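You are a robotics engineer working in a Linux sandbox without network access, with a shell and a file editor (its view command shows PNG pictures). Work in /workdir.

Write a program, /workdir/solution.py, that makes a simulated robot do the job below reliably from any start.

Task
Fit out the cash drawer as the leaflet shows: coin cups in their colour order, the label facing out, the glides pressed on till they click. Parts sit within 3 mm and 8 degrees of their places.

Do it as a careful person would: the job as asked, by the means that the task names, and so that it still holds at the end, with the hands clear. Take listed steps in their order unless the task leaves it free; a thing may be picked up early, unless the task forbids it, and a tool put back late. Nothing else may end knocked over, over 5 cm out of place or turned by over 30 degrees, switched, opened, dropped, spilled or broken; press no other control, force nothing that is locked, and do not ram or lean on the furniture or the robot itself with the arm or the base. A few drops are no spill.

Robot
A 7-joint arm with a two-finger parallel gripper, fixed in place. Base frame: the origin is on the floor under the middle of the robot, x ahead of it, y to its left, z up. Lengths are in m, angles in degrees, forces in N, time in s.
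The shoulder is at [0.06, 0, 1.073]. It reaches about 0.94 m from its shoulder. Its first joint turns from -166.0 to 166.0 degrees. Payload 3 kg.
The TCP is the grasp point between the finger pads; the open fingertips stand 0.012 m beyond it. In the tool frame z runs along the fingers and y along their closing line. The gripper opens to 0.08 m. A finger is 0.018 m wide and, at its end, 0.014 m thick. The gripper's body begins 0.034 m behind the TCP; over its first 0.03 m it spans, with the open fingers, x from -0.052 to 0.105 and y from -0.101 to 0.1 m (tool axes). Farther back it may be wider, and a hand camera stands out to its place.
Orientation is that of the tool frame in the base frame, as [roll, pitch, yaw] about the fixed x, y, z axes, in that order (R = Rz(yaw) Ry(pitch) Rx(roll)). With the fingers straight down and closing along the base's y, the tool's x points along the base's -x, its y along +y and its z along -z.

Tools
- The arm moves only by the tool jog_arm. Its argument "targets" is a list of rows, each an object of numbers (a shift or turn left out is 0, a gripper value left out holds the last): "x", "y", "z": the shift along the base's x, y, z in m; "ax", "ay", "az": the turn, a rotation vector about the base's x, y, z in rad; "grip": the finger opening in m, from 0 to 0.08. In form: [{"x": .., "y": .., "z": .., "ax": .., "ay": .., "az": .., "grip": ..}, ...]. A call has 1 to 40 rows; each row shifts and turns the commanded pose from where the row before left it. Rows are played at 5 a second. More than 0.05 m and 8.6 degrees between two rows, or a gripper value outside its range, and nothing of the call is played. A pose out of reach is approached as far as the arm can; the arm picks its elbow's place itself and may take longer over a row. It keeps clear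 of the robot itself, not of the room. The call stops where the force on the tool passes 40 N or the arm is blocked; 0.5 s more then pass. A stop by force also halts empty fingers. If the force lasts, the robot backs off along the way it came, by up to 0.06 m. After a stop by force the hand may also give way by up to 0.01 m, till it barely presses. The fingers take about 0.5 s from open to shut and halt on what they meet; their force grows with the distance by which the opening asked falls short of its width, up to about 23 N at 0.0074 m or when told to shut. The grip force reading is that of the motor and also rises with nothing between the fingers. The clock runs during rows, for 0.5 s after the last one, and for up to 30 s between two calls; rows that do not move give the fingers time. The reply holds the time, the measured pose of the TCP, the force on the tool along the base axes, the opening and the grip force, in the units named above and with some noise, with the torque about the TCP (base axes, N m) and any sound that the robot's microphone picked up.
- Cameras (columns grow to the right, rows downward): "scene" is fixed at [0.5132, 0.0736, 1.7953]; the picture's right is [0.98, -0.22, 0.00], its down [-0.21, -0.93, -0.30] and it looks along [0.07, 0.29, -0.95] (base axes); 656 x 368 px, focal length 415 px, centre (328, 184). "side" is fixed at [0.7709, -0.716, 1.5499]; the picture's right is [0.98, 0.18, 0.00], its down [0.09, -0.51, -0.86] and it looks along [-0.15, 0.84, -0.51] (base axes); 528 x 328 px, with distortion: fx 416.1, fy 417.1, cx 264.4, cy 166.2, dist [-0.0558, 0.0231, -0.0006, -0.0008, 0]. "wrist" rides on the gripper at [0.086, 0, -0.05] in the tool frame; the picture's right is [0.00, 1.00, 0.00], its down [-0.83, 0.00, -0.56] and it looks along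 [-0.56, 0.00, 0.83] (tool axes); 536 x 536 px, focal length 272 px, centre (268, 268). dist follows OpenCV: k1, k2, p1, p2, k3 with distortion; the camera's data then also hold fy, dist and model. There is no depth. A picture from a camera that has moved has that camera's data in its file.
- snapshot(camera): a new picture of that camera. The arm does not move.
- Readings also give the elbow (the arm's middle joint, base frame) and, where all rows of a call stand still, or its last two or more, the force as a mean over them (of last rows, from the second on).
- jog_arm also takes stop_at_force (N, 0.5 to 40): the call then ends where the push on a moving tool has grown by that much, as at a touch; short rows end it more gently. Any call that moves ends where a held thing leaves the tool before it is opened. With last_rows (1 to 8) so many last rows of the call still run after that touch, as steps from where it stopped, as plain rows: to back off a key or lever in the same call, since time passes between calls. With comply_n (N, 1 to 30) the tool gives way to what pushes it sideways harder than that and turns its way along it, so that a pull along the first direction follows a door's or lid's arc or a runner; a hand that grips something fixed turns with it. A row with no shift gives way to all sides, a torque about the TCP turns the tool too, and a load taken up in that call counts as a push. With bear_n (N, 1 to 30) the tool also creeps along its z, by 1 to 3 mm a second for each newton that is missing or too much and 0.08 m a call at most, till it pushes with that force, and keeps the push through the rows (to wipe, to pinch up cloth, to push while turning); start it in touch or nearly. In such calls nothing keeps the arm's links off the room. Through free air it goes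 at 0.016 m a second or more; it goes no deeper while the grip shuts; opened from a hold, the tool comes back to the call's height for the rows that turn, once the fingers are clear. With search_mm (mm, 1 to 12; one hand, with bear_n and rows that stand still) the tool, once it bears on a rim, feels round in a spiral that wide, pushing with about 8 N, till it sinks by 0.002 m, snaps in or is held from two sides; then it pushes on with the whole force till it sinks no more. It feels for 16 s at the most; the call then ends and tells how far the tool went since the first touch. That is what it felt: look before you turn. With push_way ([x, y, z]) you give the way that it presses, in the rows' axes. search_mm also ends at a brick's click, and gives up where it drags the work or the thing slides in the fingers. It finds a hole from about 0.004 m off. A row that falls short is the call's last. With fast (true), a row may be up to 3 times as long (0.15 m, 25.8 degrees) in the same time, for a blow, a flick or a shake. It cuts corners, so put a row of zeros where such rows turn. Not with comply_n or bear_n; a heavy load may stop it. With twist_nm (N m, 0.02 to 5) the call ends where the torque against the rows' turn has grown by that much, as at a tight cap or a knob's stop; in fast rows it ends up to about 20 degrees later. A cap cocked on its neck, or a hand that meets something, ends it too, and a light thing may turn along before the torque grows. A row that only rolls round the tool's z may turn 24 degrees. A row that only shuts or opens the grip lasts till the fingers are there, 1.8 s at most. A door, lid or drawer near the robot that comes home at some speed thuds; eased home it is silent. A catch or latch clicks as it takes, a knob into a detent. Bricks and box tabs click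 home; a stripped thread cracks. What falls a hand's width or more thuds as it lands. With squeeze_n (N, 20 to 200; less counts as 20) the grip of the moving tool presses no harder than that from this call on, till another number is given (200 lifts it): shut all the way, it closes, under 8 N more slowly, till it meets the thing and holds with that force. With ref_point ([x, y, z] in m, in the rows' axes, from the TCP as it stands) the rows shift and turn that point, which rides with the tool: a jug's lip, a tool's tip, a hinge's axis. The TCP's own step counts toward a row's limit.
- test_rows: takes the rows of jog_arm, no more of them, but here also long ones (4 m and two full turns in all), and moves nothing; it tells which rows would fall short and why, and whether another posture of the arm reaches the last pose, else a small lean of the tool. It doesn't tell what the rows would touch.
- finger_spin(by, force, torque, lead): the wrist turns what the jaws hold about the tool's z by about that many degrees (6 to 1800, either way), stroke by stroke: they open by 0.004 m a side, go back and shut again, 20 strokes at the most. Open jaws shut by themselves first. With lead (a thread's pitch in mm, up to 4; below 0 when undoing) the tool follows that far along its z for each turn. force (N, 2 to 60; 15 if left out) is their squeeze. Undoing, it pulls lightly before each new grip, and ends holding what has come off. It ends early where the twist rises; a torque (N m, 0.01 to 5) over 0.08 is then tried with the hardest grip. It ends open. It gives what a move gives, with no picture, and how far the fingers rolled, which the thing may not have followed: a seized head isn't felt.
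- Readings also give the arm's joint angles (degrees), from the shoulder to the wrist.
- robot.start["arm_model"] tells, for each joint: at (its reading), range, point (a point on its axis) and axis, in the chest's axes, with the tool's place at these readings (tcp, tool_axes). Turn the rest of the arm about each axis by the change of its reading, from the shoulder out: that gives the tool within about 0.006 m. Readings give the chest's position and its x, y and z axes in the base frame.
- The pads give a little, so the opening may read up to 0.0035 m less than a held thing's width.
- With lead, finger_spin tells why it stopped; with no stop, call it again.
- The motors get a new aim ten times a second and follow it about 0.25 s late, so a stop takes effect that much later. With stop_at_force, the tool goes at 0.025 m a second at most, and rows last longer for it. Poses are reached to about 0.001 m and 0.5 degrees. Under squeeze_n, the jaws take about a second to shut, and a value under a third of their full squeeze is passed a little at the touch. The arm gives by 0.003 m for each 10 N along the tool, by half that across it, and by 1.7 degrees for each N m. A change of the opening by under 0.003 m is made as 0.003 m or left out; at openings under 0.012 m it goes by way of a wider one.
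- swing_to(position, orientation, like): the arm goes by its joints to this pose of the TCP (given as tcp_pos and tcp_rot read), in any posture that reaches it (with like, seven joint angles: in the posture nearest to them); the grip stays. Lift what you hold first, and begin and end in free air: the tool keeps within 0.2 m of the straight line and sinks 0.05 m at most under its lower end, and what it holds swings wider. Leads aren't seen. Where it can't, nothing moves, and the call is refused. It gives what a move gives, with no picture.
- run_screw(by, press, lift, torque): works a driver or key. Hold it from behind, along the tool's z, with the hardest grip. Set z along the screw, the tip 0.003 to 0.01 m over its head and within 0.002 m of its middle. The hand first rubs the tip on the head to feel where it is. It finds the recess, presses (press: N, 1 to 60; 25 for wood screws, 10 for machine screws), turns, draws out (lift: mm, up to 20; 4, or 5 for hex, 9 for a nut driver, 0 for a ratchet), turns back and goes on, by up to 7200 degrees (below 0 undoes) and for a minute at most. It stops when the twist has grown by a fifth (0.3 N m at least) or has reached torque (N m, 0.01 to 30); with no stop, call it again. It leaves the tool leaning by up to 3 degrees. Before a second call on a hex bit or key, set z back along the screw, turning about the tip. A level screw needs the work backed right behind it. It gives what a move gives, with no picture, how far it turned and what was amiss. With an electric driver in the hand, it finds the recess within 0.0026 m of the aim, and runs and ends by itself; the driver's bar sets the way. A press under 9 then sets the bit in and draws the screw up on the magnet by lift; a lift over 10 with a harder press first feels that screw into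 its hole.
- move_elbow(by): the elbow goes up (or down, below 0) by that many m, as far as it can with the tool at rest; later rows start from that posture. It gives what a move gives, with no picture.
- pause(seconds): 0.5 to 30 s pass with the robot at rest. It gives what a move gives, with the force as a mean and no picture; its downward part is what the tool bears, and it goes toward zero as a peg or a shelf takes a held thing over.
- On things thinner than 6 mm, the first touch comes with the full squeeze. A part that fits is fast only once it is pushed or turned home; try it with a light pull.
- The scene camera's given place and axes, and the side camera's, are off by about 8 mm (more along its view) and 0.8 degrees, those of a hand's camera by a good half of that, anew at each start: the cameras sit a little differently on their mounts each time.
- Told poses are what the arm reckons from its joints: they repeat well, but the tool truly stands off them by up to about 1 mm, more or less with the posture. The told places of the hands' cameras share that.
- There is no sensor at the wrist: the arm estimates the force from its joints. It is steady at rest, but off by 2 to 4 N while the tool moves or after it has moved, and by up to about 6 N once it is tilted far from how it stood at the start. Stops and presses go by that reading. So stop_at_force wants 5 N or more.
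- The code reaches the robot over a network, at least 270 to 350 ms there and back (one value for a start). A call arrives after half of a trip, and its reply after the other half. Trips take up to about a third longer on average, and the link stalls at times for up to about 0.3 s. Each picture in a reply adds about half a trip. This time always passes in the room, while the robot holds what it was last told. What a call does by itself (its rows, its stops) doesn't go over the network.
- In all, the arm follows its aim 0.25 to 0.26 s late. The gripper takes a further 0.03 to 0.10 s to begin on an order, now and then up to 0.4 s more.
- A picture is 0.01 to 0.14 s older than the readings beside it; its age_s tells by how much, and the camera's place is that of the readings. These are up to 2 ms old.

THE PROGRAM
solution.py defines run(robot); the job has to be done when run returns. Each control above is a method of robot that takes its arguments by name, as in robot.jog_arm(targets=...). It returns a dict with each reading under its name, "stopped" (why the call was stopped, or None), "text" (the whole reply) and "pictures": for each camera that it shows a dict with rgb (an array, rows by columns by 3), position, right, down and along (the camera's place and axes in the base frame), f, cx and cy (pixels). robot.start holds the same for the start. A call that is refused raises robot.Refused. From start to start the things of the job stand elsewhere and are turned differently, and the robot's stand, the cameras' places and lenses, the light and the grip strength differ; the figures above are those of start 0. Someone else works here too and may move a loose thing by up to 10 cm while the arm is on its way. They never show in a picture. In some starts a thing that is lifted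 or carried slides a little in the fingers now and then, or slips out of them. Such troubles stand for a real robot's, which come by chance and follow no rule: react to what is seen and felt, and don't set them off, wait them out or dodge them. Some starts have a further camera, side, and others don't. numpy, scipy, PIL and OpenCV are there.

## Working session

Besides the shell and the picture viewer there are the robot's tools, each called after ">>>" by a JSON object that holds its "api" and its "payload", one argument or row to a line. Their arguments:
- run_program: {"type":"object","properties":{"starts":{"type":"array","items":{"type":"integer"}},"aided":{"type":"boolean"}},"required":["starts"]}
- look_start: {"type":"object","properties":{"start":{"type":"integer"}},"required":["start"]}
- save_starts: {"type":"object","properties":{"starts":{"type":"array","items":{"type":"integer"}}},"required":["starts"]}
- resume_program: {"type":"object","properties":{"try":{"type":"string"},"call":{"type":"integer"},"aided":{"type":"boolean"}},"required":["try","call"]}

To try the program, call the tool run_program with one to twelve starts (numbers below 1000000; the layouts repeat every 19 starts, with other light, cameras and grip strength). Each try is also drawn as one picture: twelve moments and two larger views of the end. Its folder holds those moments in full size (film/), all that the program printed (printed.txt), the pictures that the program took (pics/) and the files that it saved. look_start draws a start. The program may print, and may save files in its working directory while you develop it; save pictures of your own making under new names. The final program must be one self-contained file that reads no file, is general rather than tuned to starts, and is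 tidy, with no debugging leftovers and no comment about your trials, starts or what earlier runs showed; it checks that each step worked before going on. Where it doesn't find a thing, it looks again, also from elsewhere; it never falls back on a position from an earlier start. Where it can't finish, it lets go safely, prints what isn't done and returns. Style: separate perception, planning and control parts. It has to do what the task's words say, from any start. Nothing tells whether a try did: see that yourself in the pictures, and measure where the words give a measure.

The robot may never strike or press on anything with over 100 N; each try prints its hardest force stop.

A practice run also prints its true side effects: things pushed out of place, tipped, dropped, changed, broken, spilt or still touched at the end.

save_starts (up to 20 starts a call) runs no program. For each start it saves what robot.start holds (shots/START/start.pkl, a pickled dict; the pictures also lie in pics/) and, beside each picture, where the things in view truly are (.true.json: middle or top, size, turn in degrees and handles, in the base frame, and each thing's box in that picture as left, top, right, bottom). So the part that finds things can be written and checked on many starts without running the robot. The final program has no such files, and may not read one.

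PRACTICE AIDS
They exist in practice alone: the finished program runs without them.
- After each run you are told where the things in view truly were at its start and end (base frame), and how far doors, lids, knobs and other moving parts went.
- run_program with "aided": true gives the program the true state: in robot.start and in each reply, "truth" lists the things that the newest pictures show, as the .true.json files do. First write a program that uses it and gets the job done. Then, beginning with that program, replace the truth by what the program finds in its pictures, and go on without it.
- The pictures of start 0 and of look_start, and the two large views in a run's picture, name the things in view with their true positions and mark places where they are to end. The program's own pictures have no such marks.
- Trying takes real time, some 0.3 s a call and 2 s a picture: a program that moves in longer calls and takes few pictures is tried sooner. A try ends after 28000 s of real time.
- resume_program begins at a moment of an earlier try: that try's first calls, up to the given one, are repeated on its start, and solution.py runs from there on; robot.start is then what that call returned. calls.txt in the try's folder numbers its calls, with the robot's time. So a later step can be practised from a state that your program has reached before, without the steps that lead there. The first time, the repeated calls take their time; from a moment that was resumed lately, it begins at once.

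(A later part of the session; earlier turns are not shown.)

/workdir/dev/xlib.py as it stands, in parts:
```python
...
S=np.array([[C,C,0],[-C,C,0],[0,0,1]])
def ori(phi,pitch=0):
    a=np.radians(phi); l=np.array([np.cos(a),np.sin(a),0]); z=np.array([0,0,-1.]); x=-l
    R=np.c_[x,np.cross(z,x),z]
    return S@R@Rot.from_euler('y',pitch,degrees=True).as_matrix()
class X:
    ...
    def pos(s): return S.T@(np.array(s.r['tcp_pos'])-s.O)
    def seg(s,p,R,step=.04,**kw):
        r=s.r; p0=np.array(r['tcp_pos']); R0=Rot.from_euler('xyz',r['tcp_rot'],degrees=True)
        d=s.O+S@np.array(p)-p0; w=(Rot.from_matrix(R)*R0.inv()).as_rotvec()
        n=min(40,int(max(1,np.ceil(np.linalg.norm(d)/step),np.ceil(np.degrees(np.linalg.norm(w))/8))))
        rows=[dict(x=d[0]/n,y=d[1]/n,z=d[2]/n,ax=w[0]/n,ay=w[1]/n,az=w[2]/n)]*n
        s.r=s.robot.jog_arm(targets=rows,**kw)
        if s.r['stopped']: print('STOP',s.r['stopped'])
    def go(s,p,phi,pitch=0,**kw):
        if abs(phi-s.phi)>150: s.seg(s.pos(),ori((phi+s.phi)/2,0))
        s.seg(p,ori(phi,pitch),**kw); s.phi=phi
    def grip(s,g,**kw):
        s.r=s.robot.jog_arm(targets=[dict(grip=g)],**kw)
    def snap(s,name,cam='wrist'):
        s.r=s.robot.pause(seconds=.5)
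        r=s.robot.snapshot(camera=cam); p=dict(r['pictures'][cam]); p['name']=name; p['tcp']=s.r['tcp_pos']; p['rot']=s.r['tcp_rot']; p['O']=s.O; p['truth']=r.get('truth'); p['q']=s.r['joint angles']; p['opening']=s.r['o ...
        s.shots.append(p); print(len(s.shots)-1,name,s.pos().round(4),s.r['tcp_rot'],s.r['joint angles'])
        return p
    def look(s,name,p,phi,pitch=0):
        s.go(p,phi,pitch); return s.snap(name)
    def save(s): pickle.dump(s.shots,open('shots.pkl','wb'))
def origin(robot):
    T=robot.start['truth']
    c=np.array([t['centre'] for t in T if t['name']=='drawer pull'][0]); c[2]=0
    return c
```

View /workdir/view/a.png

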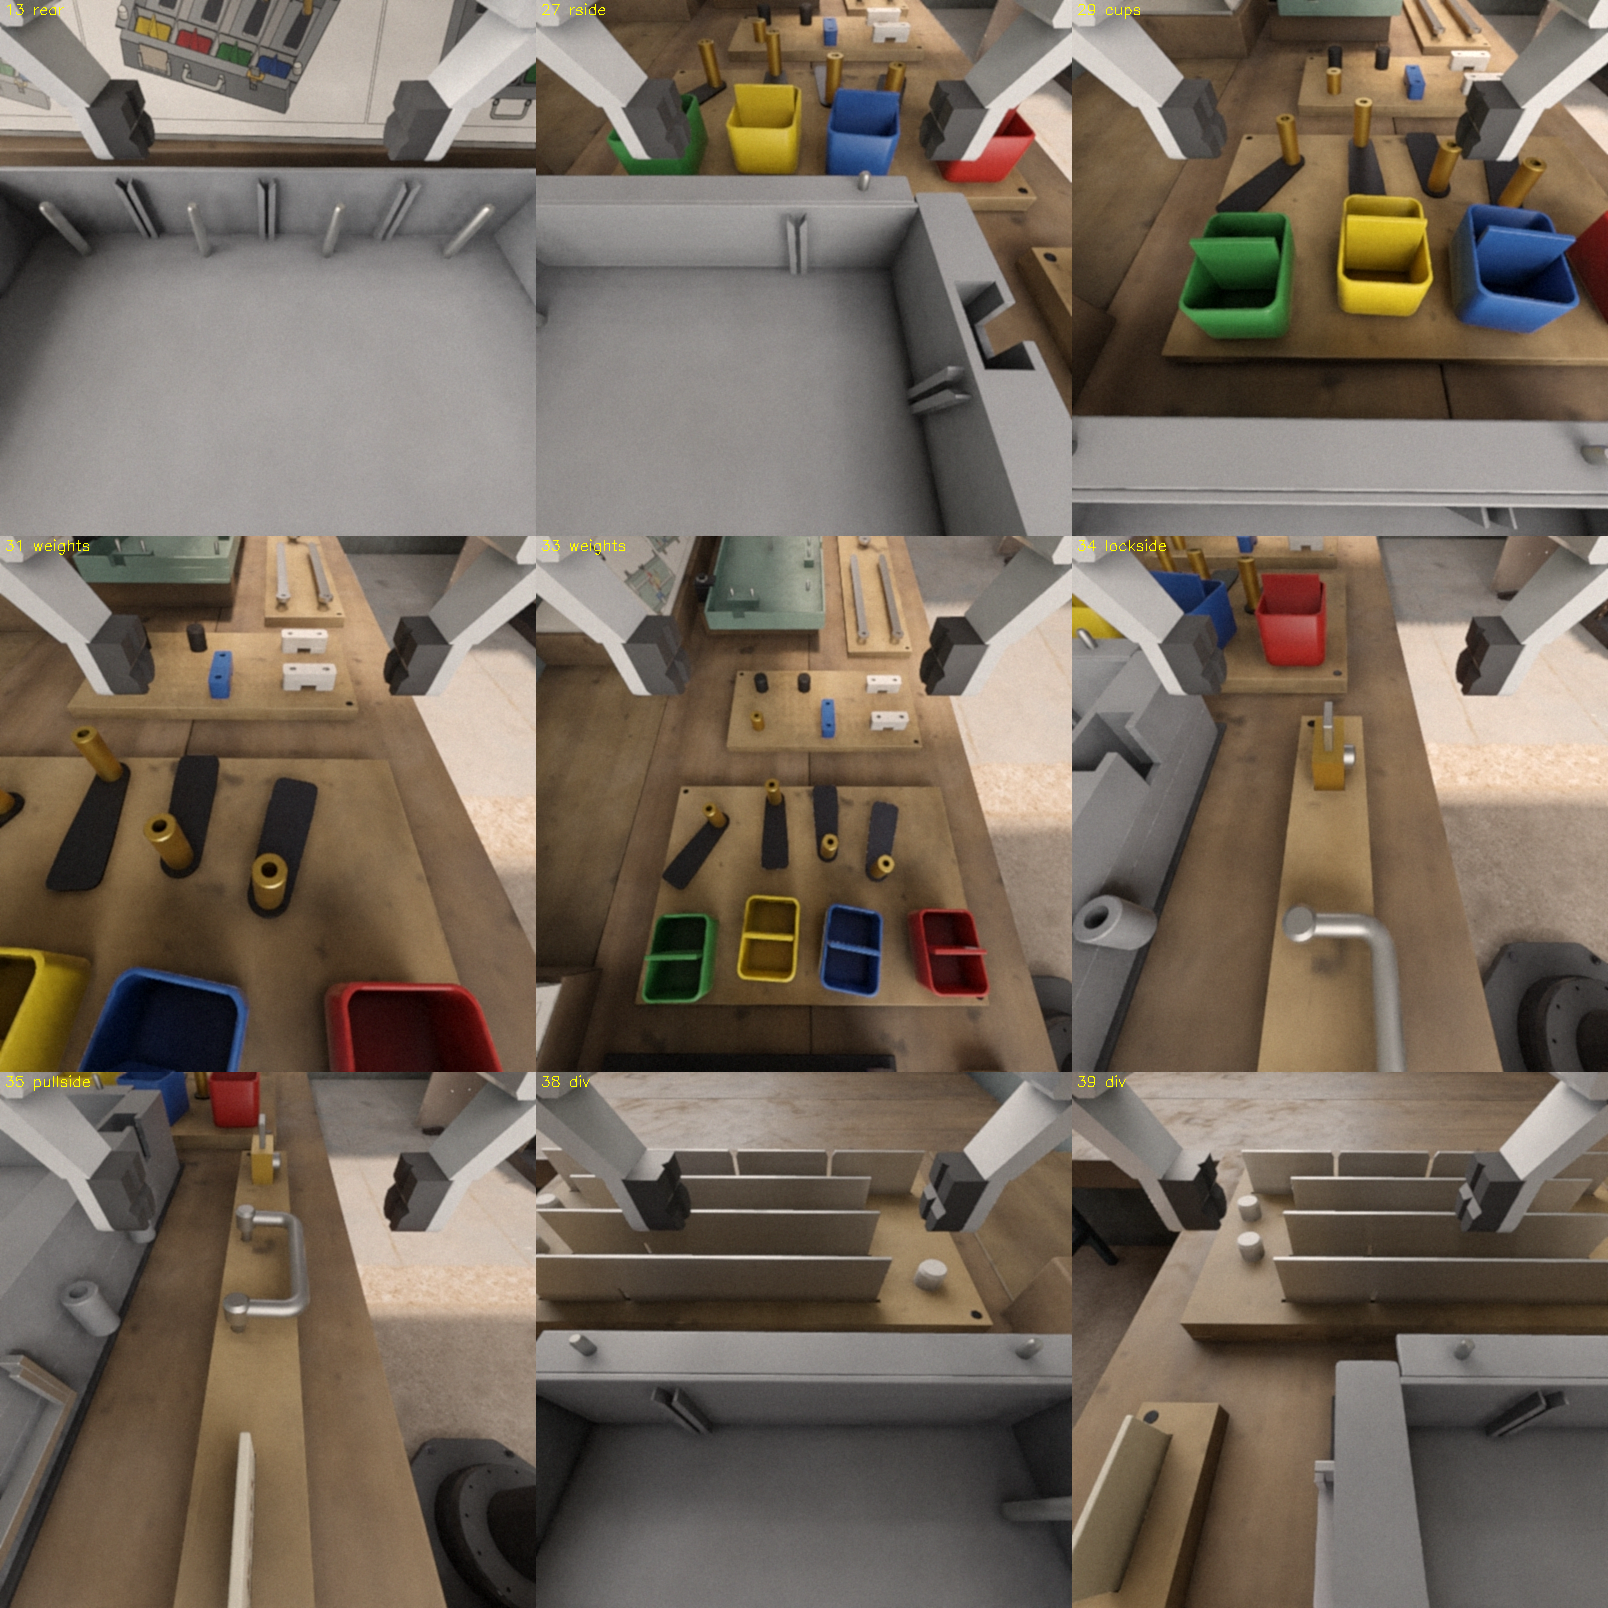

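```bash
cd /workdir; cat > dev/ba.py <<'E'
import pickle, numpy as np, cv2, sys
from scipy.optimize import least_squares
from scipy.spatial.transform import Rotation as Rot
Sh=pickle.load(open('runs/004_start0/shots.pkl','rb'))
C=np.sqrt(.5); S=np.array([[C,C,0],[-C,C,0],[0,0,1]])
O=Sh[0]['O']
cams=[]
for p in Sh:
    R=np.c_[p['right'],p['down'],p['along']]; U,_,V=np.linalg.svd(R); R=U@V
    cams.append((S.T@(p['position']-O),S.T@R))
    Rt=Rot.from_euler('xyz',p['rot'],degrees=True).as_matrix()
    if len(cams)%8==0: print((Rt.T@(p['position']-p['tcp'])).round(4),(Rt.T@R).round(4).ravel())
sift=cv2.SIFT_create(contrastThreshold=.015)
mask=np.full((536,536),255,np.uint8); mask[370:,:170]=0; mask[370:,370:]=0
F=[]
for p in Sh:
    g=cv2.cvtColor(p['rgb'],cv2.COLOR_RGB2GRAY); k,d=sift.detectAndCompute(g,mask); F.append((np.array([x.pt for x in k])+.5-.25,d))
def rays(i,uv,x):
    t,R=cams[i]; Rc=R@Rot.from_rotvec(x[3:6]).as_matrix(); f=272*(1+x[6])
    n=(uv-268-x[8:10])/f; n=n*(1+x[7]*(n**2).sum(1,keepdims=True))
    d=np.c_[n,np.ones(len(uv))]@Rc.T
    return t+R@x[:3],d/np.linalg.norm(d,axis=1,keepdims=True)
def res(i,j,a,b,x):
    o1,d1=rays(i,a,x); o2,d2=rays(j,b,x); n=np.cross(d1,d2); s=np.linalg.norm(n,axis=1); n/=s[:,None]
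    t1=(np.cross(o2-o1,d2)*n).sum(1)/s; t2=(np.cross(o2-o1,d1)*n).sum(1)/s
    return (n@(o2-o1))/np.maximum(.05,(t1+t2)/2)*272,t1,t2,s
M=[]; bf=cv2.BFMatcher()
for i in range(len(Sh)):
  for j in range(i):
    if np.linalg.norm(cams[i][0]-cams[j][0])>.35: continue
    m=[a for a,b in bf.knnMatch(F[i][1],F[j][1],k=2) if a.distance<.65*b.distance]
    if len(m)<6: continue
    a=F[i][0][[x.queryIdx for x in m]]; b=F[j][0][[x.trainIdx for x in m]]
    e,t1,t2,s=res(i,j,a,b,np.zeros(10)); ok=(abs(e)<14)&(t1>.08)&(t2>.08)&(s>.1)&(t1<.6)
    if ok.sum()>5: M.append((i,j,a[ok][:60],b[ok][:60]))
print(len(M),sum(len(m[2]) for m in M))
for n in (6,8,10):
    f=lambda y:np.concatenate([res(*m,np.r_[y,np.zeros(10-n)])[0] for m in M])
    r=least_squares(f,np.zeros(n),loss='cauchy',f_scale=.6,x_scale=[.001]*3+[.003]*3+[.003,.003,1,1][:n-6])
    print(n,(r.x[:3]*1000).round(2),np.degrees(r.x[3:6]).round(3),r.x[6:].round(4),np.median(abs(r.fun)))
    if n==6: np.save('dev/he0.npy',r.x)
E
python3 dev/ba.py
```

```text
[ 0.086  -0.0007 -0.0498] [-6.000e-04 -8.273e-01 -5.618e-01  1.000e+00  1.000e-04 -1.100e-03
  1.000e-03 -5.618e-01  8.273e-01]
[ 0.0859 -0.0007 -0.0496] [-3.000e-04 -8.273e-01 -5.618e-01  1.000e+00 -1.000e-04 -4.000e-04
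  3.000e-04 -5.618e-01  8.273e-01]
[ 0.0858 -0.0003 -0.0498] [-1.200e-03 -8.278e-01 -5.610e-01  1.000e+00 -9.000e-04 -8.000e-04
  1.000e-04 -5.610e-01  8.278e-01]
[ 0.0858  0.0003 -0.0502] [-1.200e-03 -8.266e-01 -5.629e-01  1.000e+00 -4.000e-04 -1.500e-03
  1.000e-03 -5.629e-01  8.266e-01]
[ 0.0868 -0.0002 -0.0498] [-0.000e+00 -8.273e-01 -5.617e-01  1.000e+00 -7.000e-04  9.000e-04
 -1.100e-03 -5.617e-01  8.273e-01]
[ 0.0865  0.0004 -0.0498] [-1.000e-03 -8.259e-01 -5.638e-01  1.000e+00 -1.700e-03  7.000e-04
 -1.500e-03 -5.638e-01  8.259e-01]
166 5377
6 [-0.48 -3.71  7.12] [ 0.065  0.236 -0.362] [] 0.30240414864583687
8 [-0.41 -3.74  6.54] [ 0.023  0.217 -0.362] [ 0.0033 -0.0004] 0.28992385348241384
10 [-0.44 -3.89  6.54] [ 0.06   0.288 -0.362] [ 3.600e-03  4.000e-04  4.198e-01 -2.967e-01] 0.2850894108964703
```

```bash
cd /workdir; cat > dev/geo.py <<'E'
import pickle, numpy as np, cv2
from scipy.spatial.transform import Rotation as Rot
C=np.sqrt(.5); S=np.array([[C,C,0],[-C,C,0],[0,0,1]])
def load(run,he):
    Sh=pickle.load(open(run+'/shots.pkl','rb'))
    for p in Sh:
        R=np.c_[p['right'],p['down'],p['along']]; U,_,V=np.linalg.svd(R); R=S.T@U@V
        p['t0']=S.T@(p['position']-p['O']); p['R0']=R
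        p['t']=p['t0']+R@he[:3]; p['R']=R@Rot.from_rotvec(he[3:6]).as_matrix()
    return Sh
def proj(p,P):
    c=(np.asarray(P)-p['t'])@p['R']; return c[...,:2]/c[...,2:]*272+267.5
def ortho(p,o,a,b,w,h,s):
    "plane through o (mm) with axes a (right), b (up), w x h mm, s px per mm; grid ticks each 10 mm"
    o=np.array(o,float);a=np.array(a,float);b=np.array(b,float)
    X,Y=np.meshgrid((np.arange(int(w*s))+.5)/s,h-(np.arange(int(h*s))+.5)/s)
    uv=proj(p,(o+X[...,None]*a+Y[...,None]*b)/1000).astype(np.float32)
    im=cv2.remap(p['rgb'][:,:,::-1].copy(),uv[...,0],uv[...,1],cv2.INTER_CUBIC)
    a0,b0=o@a,o@b
    for x in np.arange(np.ceil(a0/10)*10,a0+w,10):
        px=int((x-a0)*s); cv2.putText(im,str(int(x)),(px-10,10),0,.35,(0,255,255),1)
        for y in np.arange(np.ceil(b0/10)*10,b0+h,10): cv2.circle(im,(px,int((h-(y-b0))*s)),1,(0,0,255),-1)
    for y in np.arange(np.ceil(b0/10)*10,b0+h,10): cv2.putText(im,str(int(y)),(0,int((h-(y-b0))*s)+4),0,.35,(0,255,255),1)
    return im
def grid(ims,cols,out='view/a.png'):
    h=max(i.shape[0] for i in ims); w=max(i.shape[1] for i in ims)
    ims=[cv2.copyMakeBorder(i,0,h-i.shape[0]+2,0,w-i.shape[1]+2,cv2.BORDER_CONSTANT) for i in ims]
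    while len(ims)%cols: ims.append(np.zeros_like(ims[0]))
    cv2.imwrite(out,np.vstack([np.hstack(ims[r:r+cols]) for r in range(0,len(ims),cols)]))
def sweep(Sh,ids,u0,v0,w,h,zs):
    "height at which a patch agrees best between views"
    out=[]
    for z in zs:
        X,Y=np.meshgrid(np.arange(u0,u0+w,.25),np.arange(v0,v0+h,.25)); G=[]
        for i in ids:
            uv=proj(Sh[i],np.dstack([X,Y,X*0+z])/1000).astype(np.float32)
            g=cv2.remap(Sh[i]['rgb'].astype(np.float32).mean(2),uv[...,0],uv[...,1],cv2.INTER_LINEAR)
            g=cv2.GaussianBlur(g,(0,0),1.5)-cv2.GaussianBlur(g,(0,0),6); G.append((g/np.linalg.norm(g)).ravel())
        G=np.array(G); out.append(((G@G.T).sum()-len(G))/(len(G)*(len(G)-1)))
    k=int(np.argmax(out)); return round(zs[k],2),round(out[k],2)
E
cat > dev/m1.py <<'E'
from geo import *
Sh=load('runs/004_start0',np.load('dev/he0.npy'))
zs=np.arange(735,810,.25)
print('lock pocket',sweep(Sh,[17,16,27,45,18],70,75,45,28,zs))
print('socket',sweep(Sh,[15,16,17,19],20,62,20,18,zs))
print('screw board',sweep(Sh,[17,18,23,34],130,5,16,16,zs))
print('table',sweep(Sh,[15,16,17],-40,35,80,15,zs))
ims=[ortho(Sh[i],(-175,60,792),(1,0,0),(0,1,0),350,260,2.4) for i in (0,)]
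ims+=[ortho(Sh[i],(-175,60,792),(1,0,0),(0,1,0),350,260,2.4) for i in (16,)]
grid(ims,2)
E
python3 dev/m1.py
```

```text
lock pocket (np.float64(793.0), np.float32(0.56))
socket (np.float64(769.75), np.float32(nan))
screw board (np.float64(756.0), np.float32(0.72))
table (np.float64(797.75), np.float32(0.15))/workdir/dev/geo.py:38: RuntimeWarning: invalid value encountered in divide
  g=cv2.GaussianBlur(g,(0,0),1.5)-cv2.GaussianBlur(g,(0,0),6); G.append((g/np.linalg.norm(g)).ravel())
```

View /workdir/view/a.png

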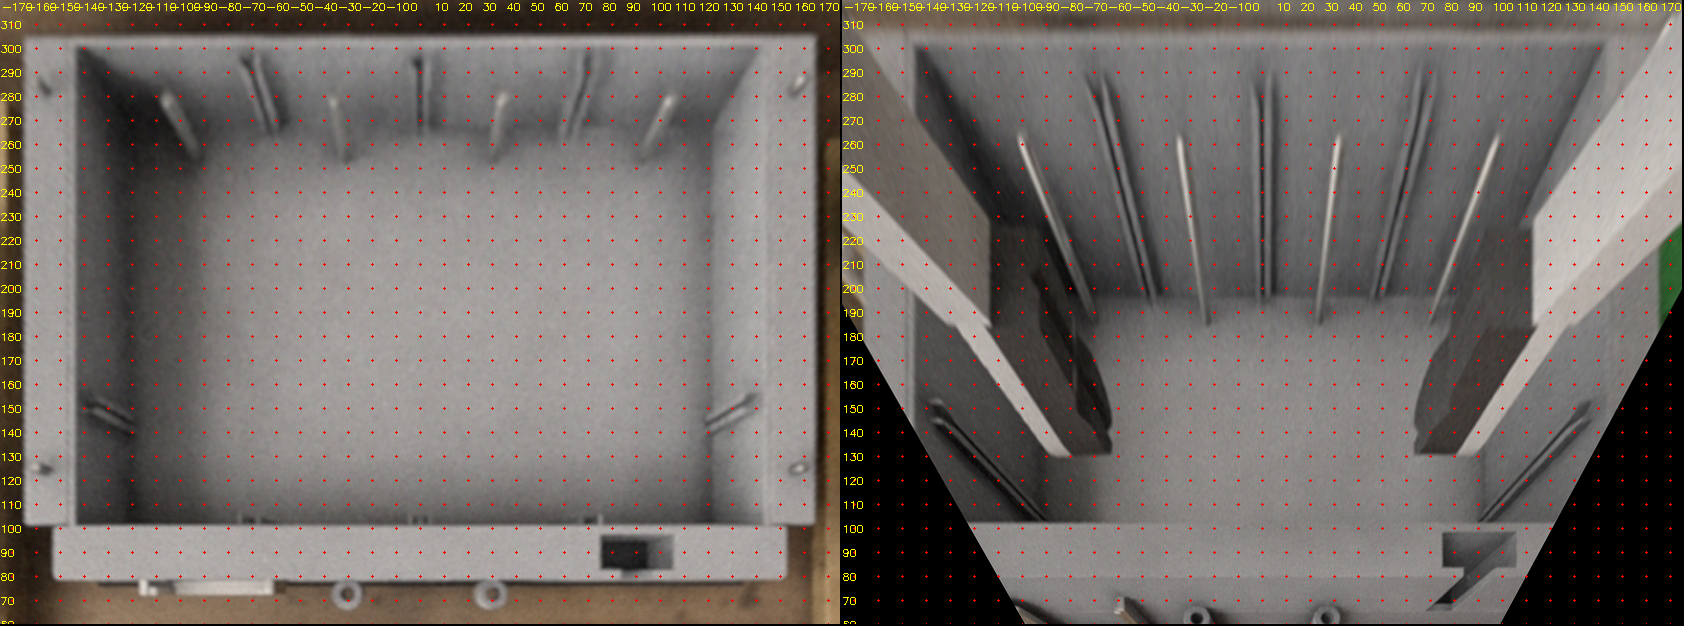

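```bash
cd /workdir; cat > dev/m1.py <<'E'
from geo import *
Sh=load('runs/004_start0',np.load('dev/he0.npy'))
zs=np.arange(765,800,.25)
print('socket',sweep(Sh,[16,17,19,44,45],22,64,16,16,zs), sweep(Sh,[16,15,44,43],-38,64,16,16,zs))
print('holder',sweep(Sh,[15,43,39,44],-122,70,12,10,zs))
U,V,Z=(1,0,0),(0,1,0),(0,0,1)
ims=[ortho(Sh[20],(-130,79,735),U,Z,85,65,6),ortho(Sh[19],(-42,79,735),U,Z,85,65,6),ortho(Sh[18],(50,79,735),U,Z,85,65,6)]
ims+=[ortho(Sh[43],(-130,55,780),U,V,85,65,6),ortho(Sh[44],(-42,55,776),U,V,85,65,6),ortho(Sh[17],(50,55,793),U,V,85,65,6)]
ims+=[ortho(Sh[13],(-42,297,735),U,Z,85,65,6),ortho(Sh[27],(138,115,735),V,Z,85,65,6),ortho(Sh[45],(50,55,793),U,V,85,65,6)]
grid(ims,3)
E
python3 dev/m1.py
```

```text
socket (np.float64(776.25), np.float32(0.31)) (np.float64(776.25), np.float32(0.23))
holder (np.float64(793.25), np.float32(0.37))
```

View /workdir/view/a.png

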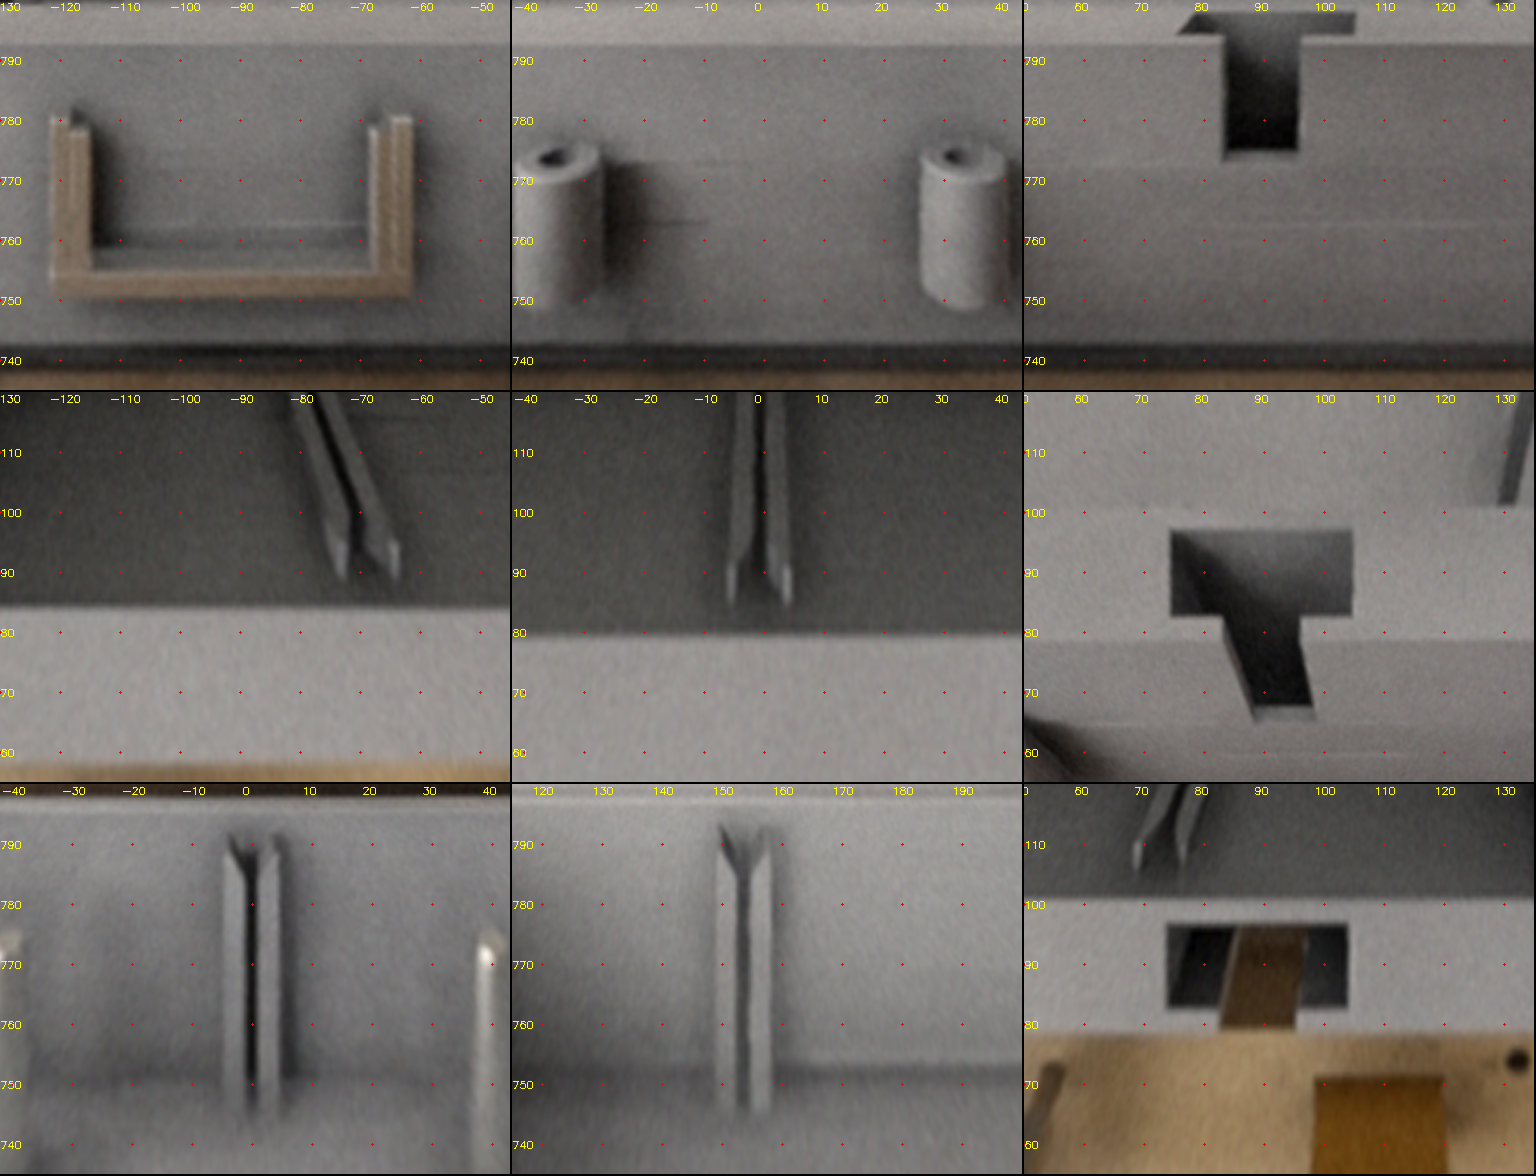

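```bash
cd /workdir; cat dev/xlib.py > solution.py; cat >> solution.py <<'E'
def run(robot):
    x=X(robot,origin(robot))
    def rep(tag):
        r=x.r; print(tag,(x.pos()*1000).round(2),r['tcp_rot'],'F',r['force'],r['wrist_torque'],'op',r['opening'],r['finger_force'],r['stopped'],r['clock'],{k:v for k,v in r.items() if 'sound' in k or 'mean' in k})
    x.go([0,.2,.9],90); rep('go')
    for i in range(5):
        x.r=robot.pause(seconds=.5); rep('pause')
    print(x.r['text'])
    for i in range(3):
        r=robot.snapshot(camera='wrist'); p=r['pictures']['wrist']; print(list(r),(S.T@(p['position']-x.O)*1000).round(2),p['along'],p['right'])
    for i in range(4):
        x.r=robot.jog_arm(targets=[dict(x=.0002*C,y=-.0002*C)]); rep('step .2')
    for i in range(4):
        x.r=robot.jog_arm(targets=[{}]*3); rep('still')
    print(x.r['text'])
    x.grip(0); rep('shut')
    x.snap('shut')
    x.go([0,.09,.82],90); rep('above')
    x.r=robot.pause(seconds=1); rep('pause')
    x.go([0,.09,.795],90,step=.002,stop_at_force=6); rep('touch'); print(x.r['text'])
    x.r=robot.pause(seconds=1); rep('pause')
    for i in range(5):
        x.r=robot.jog_arm(targets=[dict(z=-.001),{},{},{}]); rep('down1')
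    for i in range(8):
        x.r=robot.jog_arm(targets=[dict(z=.001),{},{},{}]); rep('up1')
    x.go([0,.09,.86],90)
    def lay(name,p,phi,z,dest,lift=.86):
        x.grip(.025)
        x.go([p[0],p[1],lift],phi); x.go([p[0],p[1],z],phi,step=.01); x.snap(name+' pre')
        x.grip(0); rep(name+' grip'); x.snap(name+' grip')
        x.go([p[0],p[1],lift],phi,step=.01); rep(name+' lift'); s=x.snap(name+' held')
        print([t for t in s['truth'] if t['name'].split()[-1]==name])
        x.go([dest[0],dest[1],lift],phi)
        R=Rot.from_rotvec(np.radians(dest[3])*ori(phi)[:,0]).as_matrix()@ori(phi)
        x.seg([dest[0],dest[1],lift],R); x.seg(dest[:3],R,step=.01); x.grip(.05); rep('let go'); print(x.r['text'][-300:])
        x.seg([dest[0],dest[1],lift+.02],R); x.go([dest[0],dest[1],lift+.02],phi)
    lay('divider',(-.212,.146),90,.787,(0.02,.2,.84,15),.88)
    lay('label',(-.110,.006),0,.786,(-.1,.25,.84,15))
    lay('pull',(0,-.0145),0,.775,(-.09,.16,.83,15))
    lay('lock',(.110,.006),0,.791,(.1,.2,.83,15))
    x.grip(.08)
    x.look('laid',[0,.2,.95],90,20)
    for u in (-.1,0,.1):
        for v in (.19,.27): x.look('laid',[u,v,.825],90,0)
    for u in (.11,0,-.11): x.look('slots',[u,.07,.825],90,0)
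    x.save()
E
```

```text
(no output)
```

>>> {"api": "run_program", "payload": {
  "starts": [0],
  "aided": true
}}

```text
start 0: the program ran to its end; ended at 183 s after 137 calls; force stops 0; side effects: none; picture: runs/005_start0/film.png
truly, at the start (base frame, m): long divider middle [0.342, 0.655, 0.767], turned 45.0 degrees; cross divider middle [0.425, 0.569, 0.767], turned 45.0 degrees; cross divider middle [0.397, 0.598, 0.767], turned 45.0 degrees; cross divider middle [0.368, 0.626, 0.767], turned 45.0 degrees; yellow coin cup middle [0.772, 0.267, 0.775], turned -48.0 degrees; note weight middle [0.759, 0.128, 0.77], turned 31.0 degrees; red coin cup middle [0.664, 0.172, 0.775], turned -45.0 degrees; note weight middle [0.813, 0.154, 0.77], turned 46.0 degrees; green coin cup middle [0.812, 0.326, 0.775], turned -44.0 degrees; note weight middle [0.847, 0.197, 0.77], turned -133.0 degrees; blue coin cup middle [0.72, 0.226, 0.775], turned -55.0 degrees; note weight middle [0.886, 0.266, 0.77], turned -166.0 degrees; drawer lock middle [0.552, 0.241, 0.767], turned -45.0 degrees; drawer pull middle [0.472, 0.316, 0.759], turned -45.0 degrees; cash label middle [0.398, 0.398, 0.764], turned -45.0 degrees; drawer glide middle [0.238, 0.603, 0.764], turned -8.0 degrees
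truly, at the end (base frame, m): long divider middle [0.342, 0.655, 0.767], turned 45.0 degrees; cross divider middle [0.635, 0.436, 0.747], turned 66.0 degrees; cross divider middle [0.397, 0.598, 0.767], turned 45.0 degrees; cross divider middle [0.368, 0.626, 0.767], turned 45.0 degrees; yellow coin cup middle [0.772, 0.267, 0.775], turned -48.0 degrees; note weight middle [0.759, 0.128, 0.77], turned 31.0 degrees; red coin cup middle [0.664, 0.172, 0.775], turned -45.0 degrees; note weight middle [0.813, 0.154, 0.77], turned 46.0 degrees; green coin cup middle [0.812, 0.326, 0.775], turned -44.0 degrees; note weight middle [0.847, 0.197, 0.77], turned -133.0 degrees; blue coin cup middle [0.72, 0.226, 0.775], turned -55.0 degrees; note weight middle [0.886, 0.266, 0.77], turned -166.0 degrees; drawer lock middle [0.674, 0.376, 0.768], turned -45.0 degrees; drawer pull middle [0.513, 0.494, 0.75], turned -32.0 degrees; cash label middle [0.577, 0.581, 0.747], turned -48.0 degrees; drawer glide middle [0.507, 0.673, 0.764], turned -127.0 degrees
, 0.24]}
, 0.11, -0.09]
opening: 0.0497
finger_force: 0.1
joint angles: [60.5, 49.6, -18.4, 79.7, 15.2, 68.3, 83.5]
elbow: [0.2258, 0.241, 1.2181]
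joints allow a turn about the tool's z of: [40.0, -320.0]
chest position: [0.0001, -0.0002, 1.073]
chest axes: [[1.0, 0.0, 0.0], [0.0, 1.0, 0.0], [0.0, 0.0, 1.0]]
10 lock pre [0.1097 0.0061 0.7907] [-179.7, -0.1, 135.2] [47.9, 30.9, -19.9, 125.1, 22.2, 27.6, 55.5]
lock grip [109.81   6.15 790.7 ] [-179.8, -0.1, 135.2] F [0.3, 0.6, 1.0] [0.03, 0.03, -0.14] op 0.0035 22.7 None 132.9 {'mean force': [0.12, 0.59, 0.85]}
11 lock grip [0.1097 0.0061 0.7907] [-179.8, -0.1, 135.2] [47.9, 30.9, -19.9, 125.1, 22.2, 27.6, 55.5]
lock lift [110.38   6.15 859.8 ] [-179.8, -0.1, 134.8] F [-0.2, -0.1, 1.1] [0.03, 0.1, -0.15] op 0.0035 22.8 None 136.8 {}
12 lock held [0.1103 0.0064 0.8596] [-179.8, -0.1, 134.8] [51.5, 21.7, -24.7, 126.7, 15.8, 34.7, 60.4]
[{'name': 'drawer lock', 'centre': [0.552, 0.241, 0.836], 'size': [0.03, 0.02, 0.044], 'yaw': -45.0, 'tilt': 0, 'foot_top_z': [0.814, 0.858]}]
let go [100.06 200.46 829.3 ] [-165.1, -0.2, 134.9] F [-1.3, 1.5, 3.5] [-0.06, -0.11, 0.03] op 0.0497 0.0 None 144.4 {'mean force': [-0.98, 1.48, 3.07]}
 -0.11, 0.03]
opening: 0.0497
finger_force: 0.0
joint angles: [42.8, 64.9, -20.1, 51.9, 15.1, 80.1, 72.0]
elbow: [0.3129, 0.1961, 1.1369]
joints allow a turn about the tool's z of: [50.0, -300.0]
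chest position: [0.0001, -0.0002, 1.073]
chest axes: [[1.0, 0.0, 0.0], [0.0, 1.0, 0.0], [0.0, 0.0, 1.0]]
13 laid [1.000e-04 2.001e-01 9.504e-01] [179.8, -20.1, -135.0] [42.2, 59.2, -5.2, 41.4, 2.6, 99.4, -6.3]
14 laid [-0.0997  0.1901  0.8248] [-179.9, 0.1, -135.1] [51.5, 45.4, -4.7, 88.3, 4.5, 46.4, 0.2]
15 laid [-0.0998  0.2705  0.825 ] [-179.9, 0.1, -135.1] [49.6, 63.8, -4.1, 54.2, 4.1, 62.0, 1.0]
16 laid [-4.000e-04  1.895e-01  8.254e-01] [-179.8, -0.2, -134.5] [43.2, 45.7, -4.4, 87.6, 4.0, 47.0, -8.1]
17 laid [-1.000e-04  2.698e-01  8.248e-01] [180.0, 0.2, -135.0] [42.0, 64.2, -3.7, 53.4, 3.8, 62.3, -6.3]
18 laid [0.1007 0.1905 0.8249] [179.7, -0.3, -135.1] [36.0, 49.1, -5.7, 81.4, 5.9, 50.1, -16.6]
19 laid [0.1    0.27   0.8247] [-179.9, 0.0, -135.1] [34.9, 72.4, -5.0, 38.4, 5.0, 69.3, -13.3]
20 slots [0.1091 0.0705 0.8244] [-179.9, 0.0, -135.1] [33.8, 31.7, -5.7, 113.5, 5.0, 35.0, -20.0]
21 slots [1.000e-04 6.930e-02 8.255e-01] [-179.9, 0.0, -135.0] [43.9, 28.6, -5.4, 118.8, 4.6, 32.7, -9.6]
22 slots [-0.11    0.0702  0.8243] [-179.8, 0.0, -135.1] [52.8, 28.5, -3.6, 119.2, 2.9, 32.4, 2.3]
```

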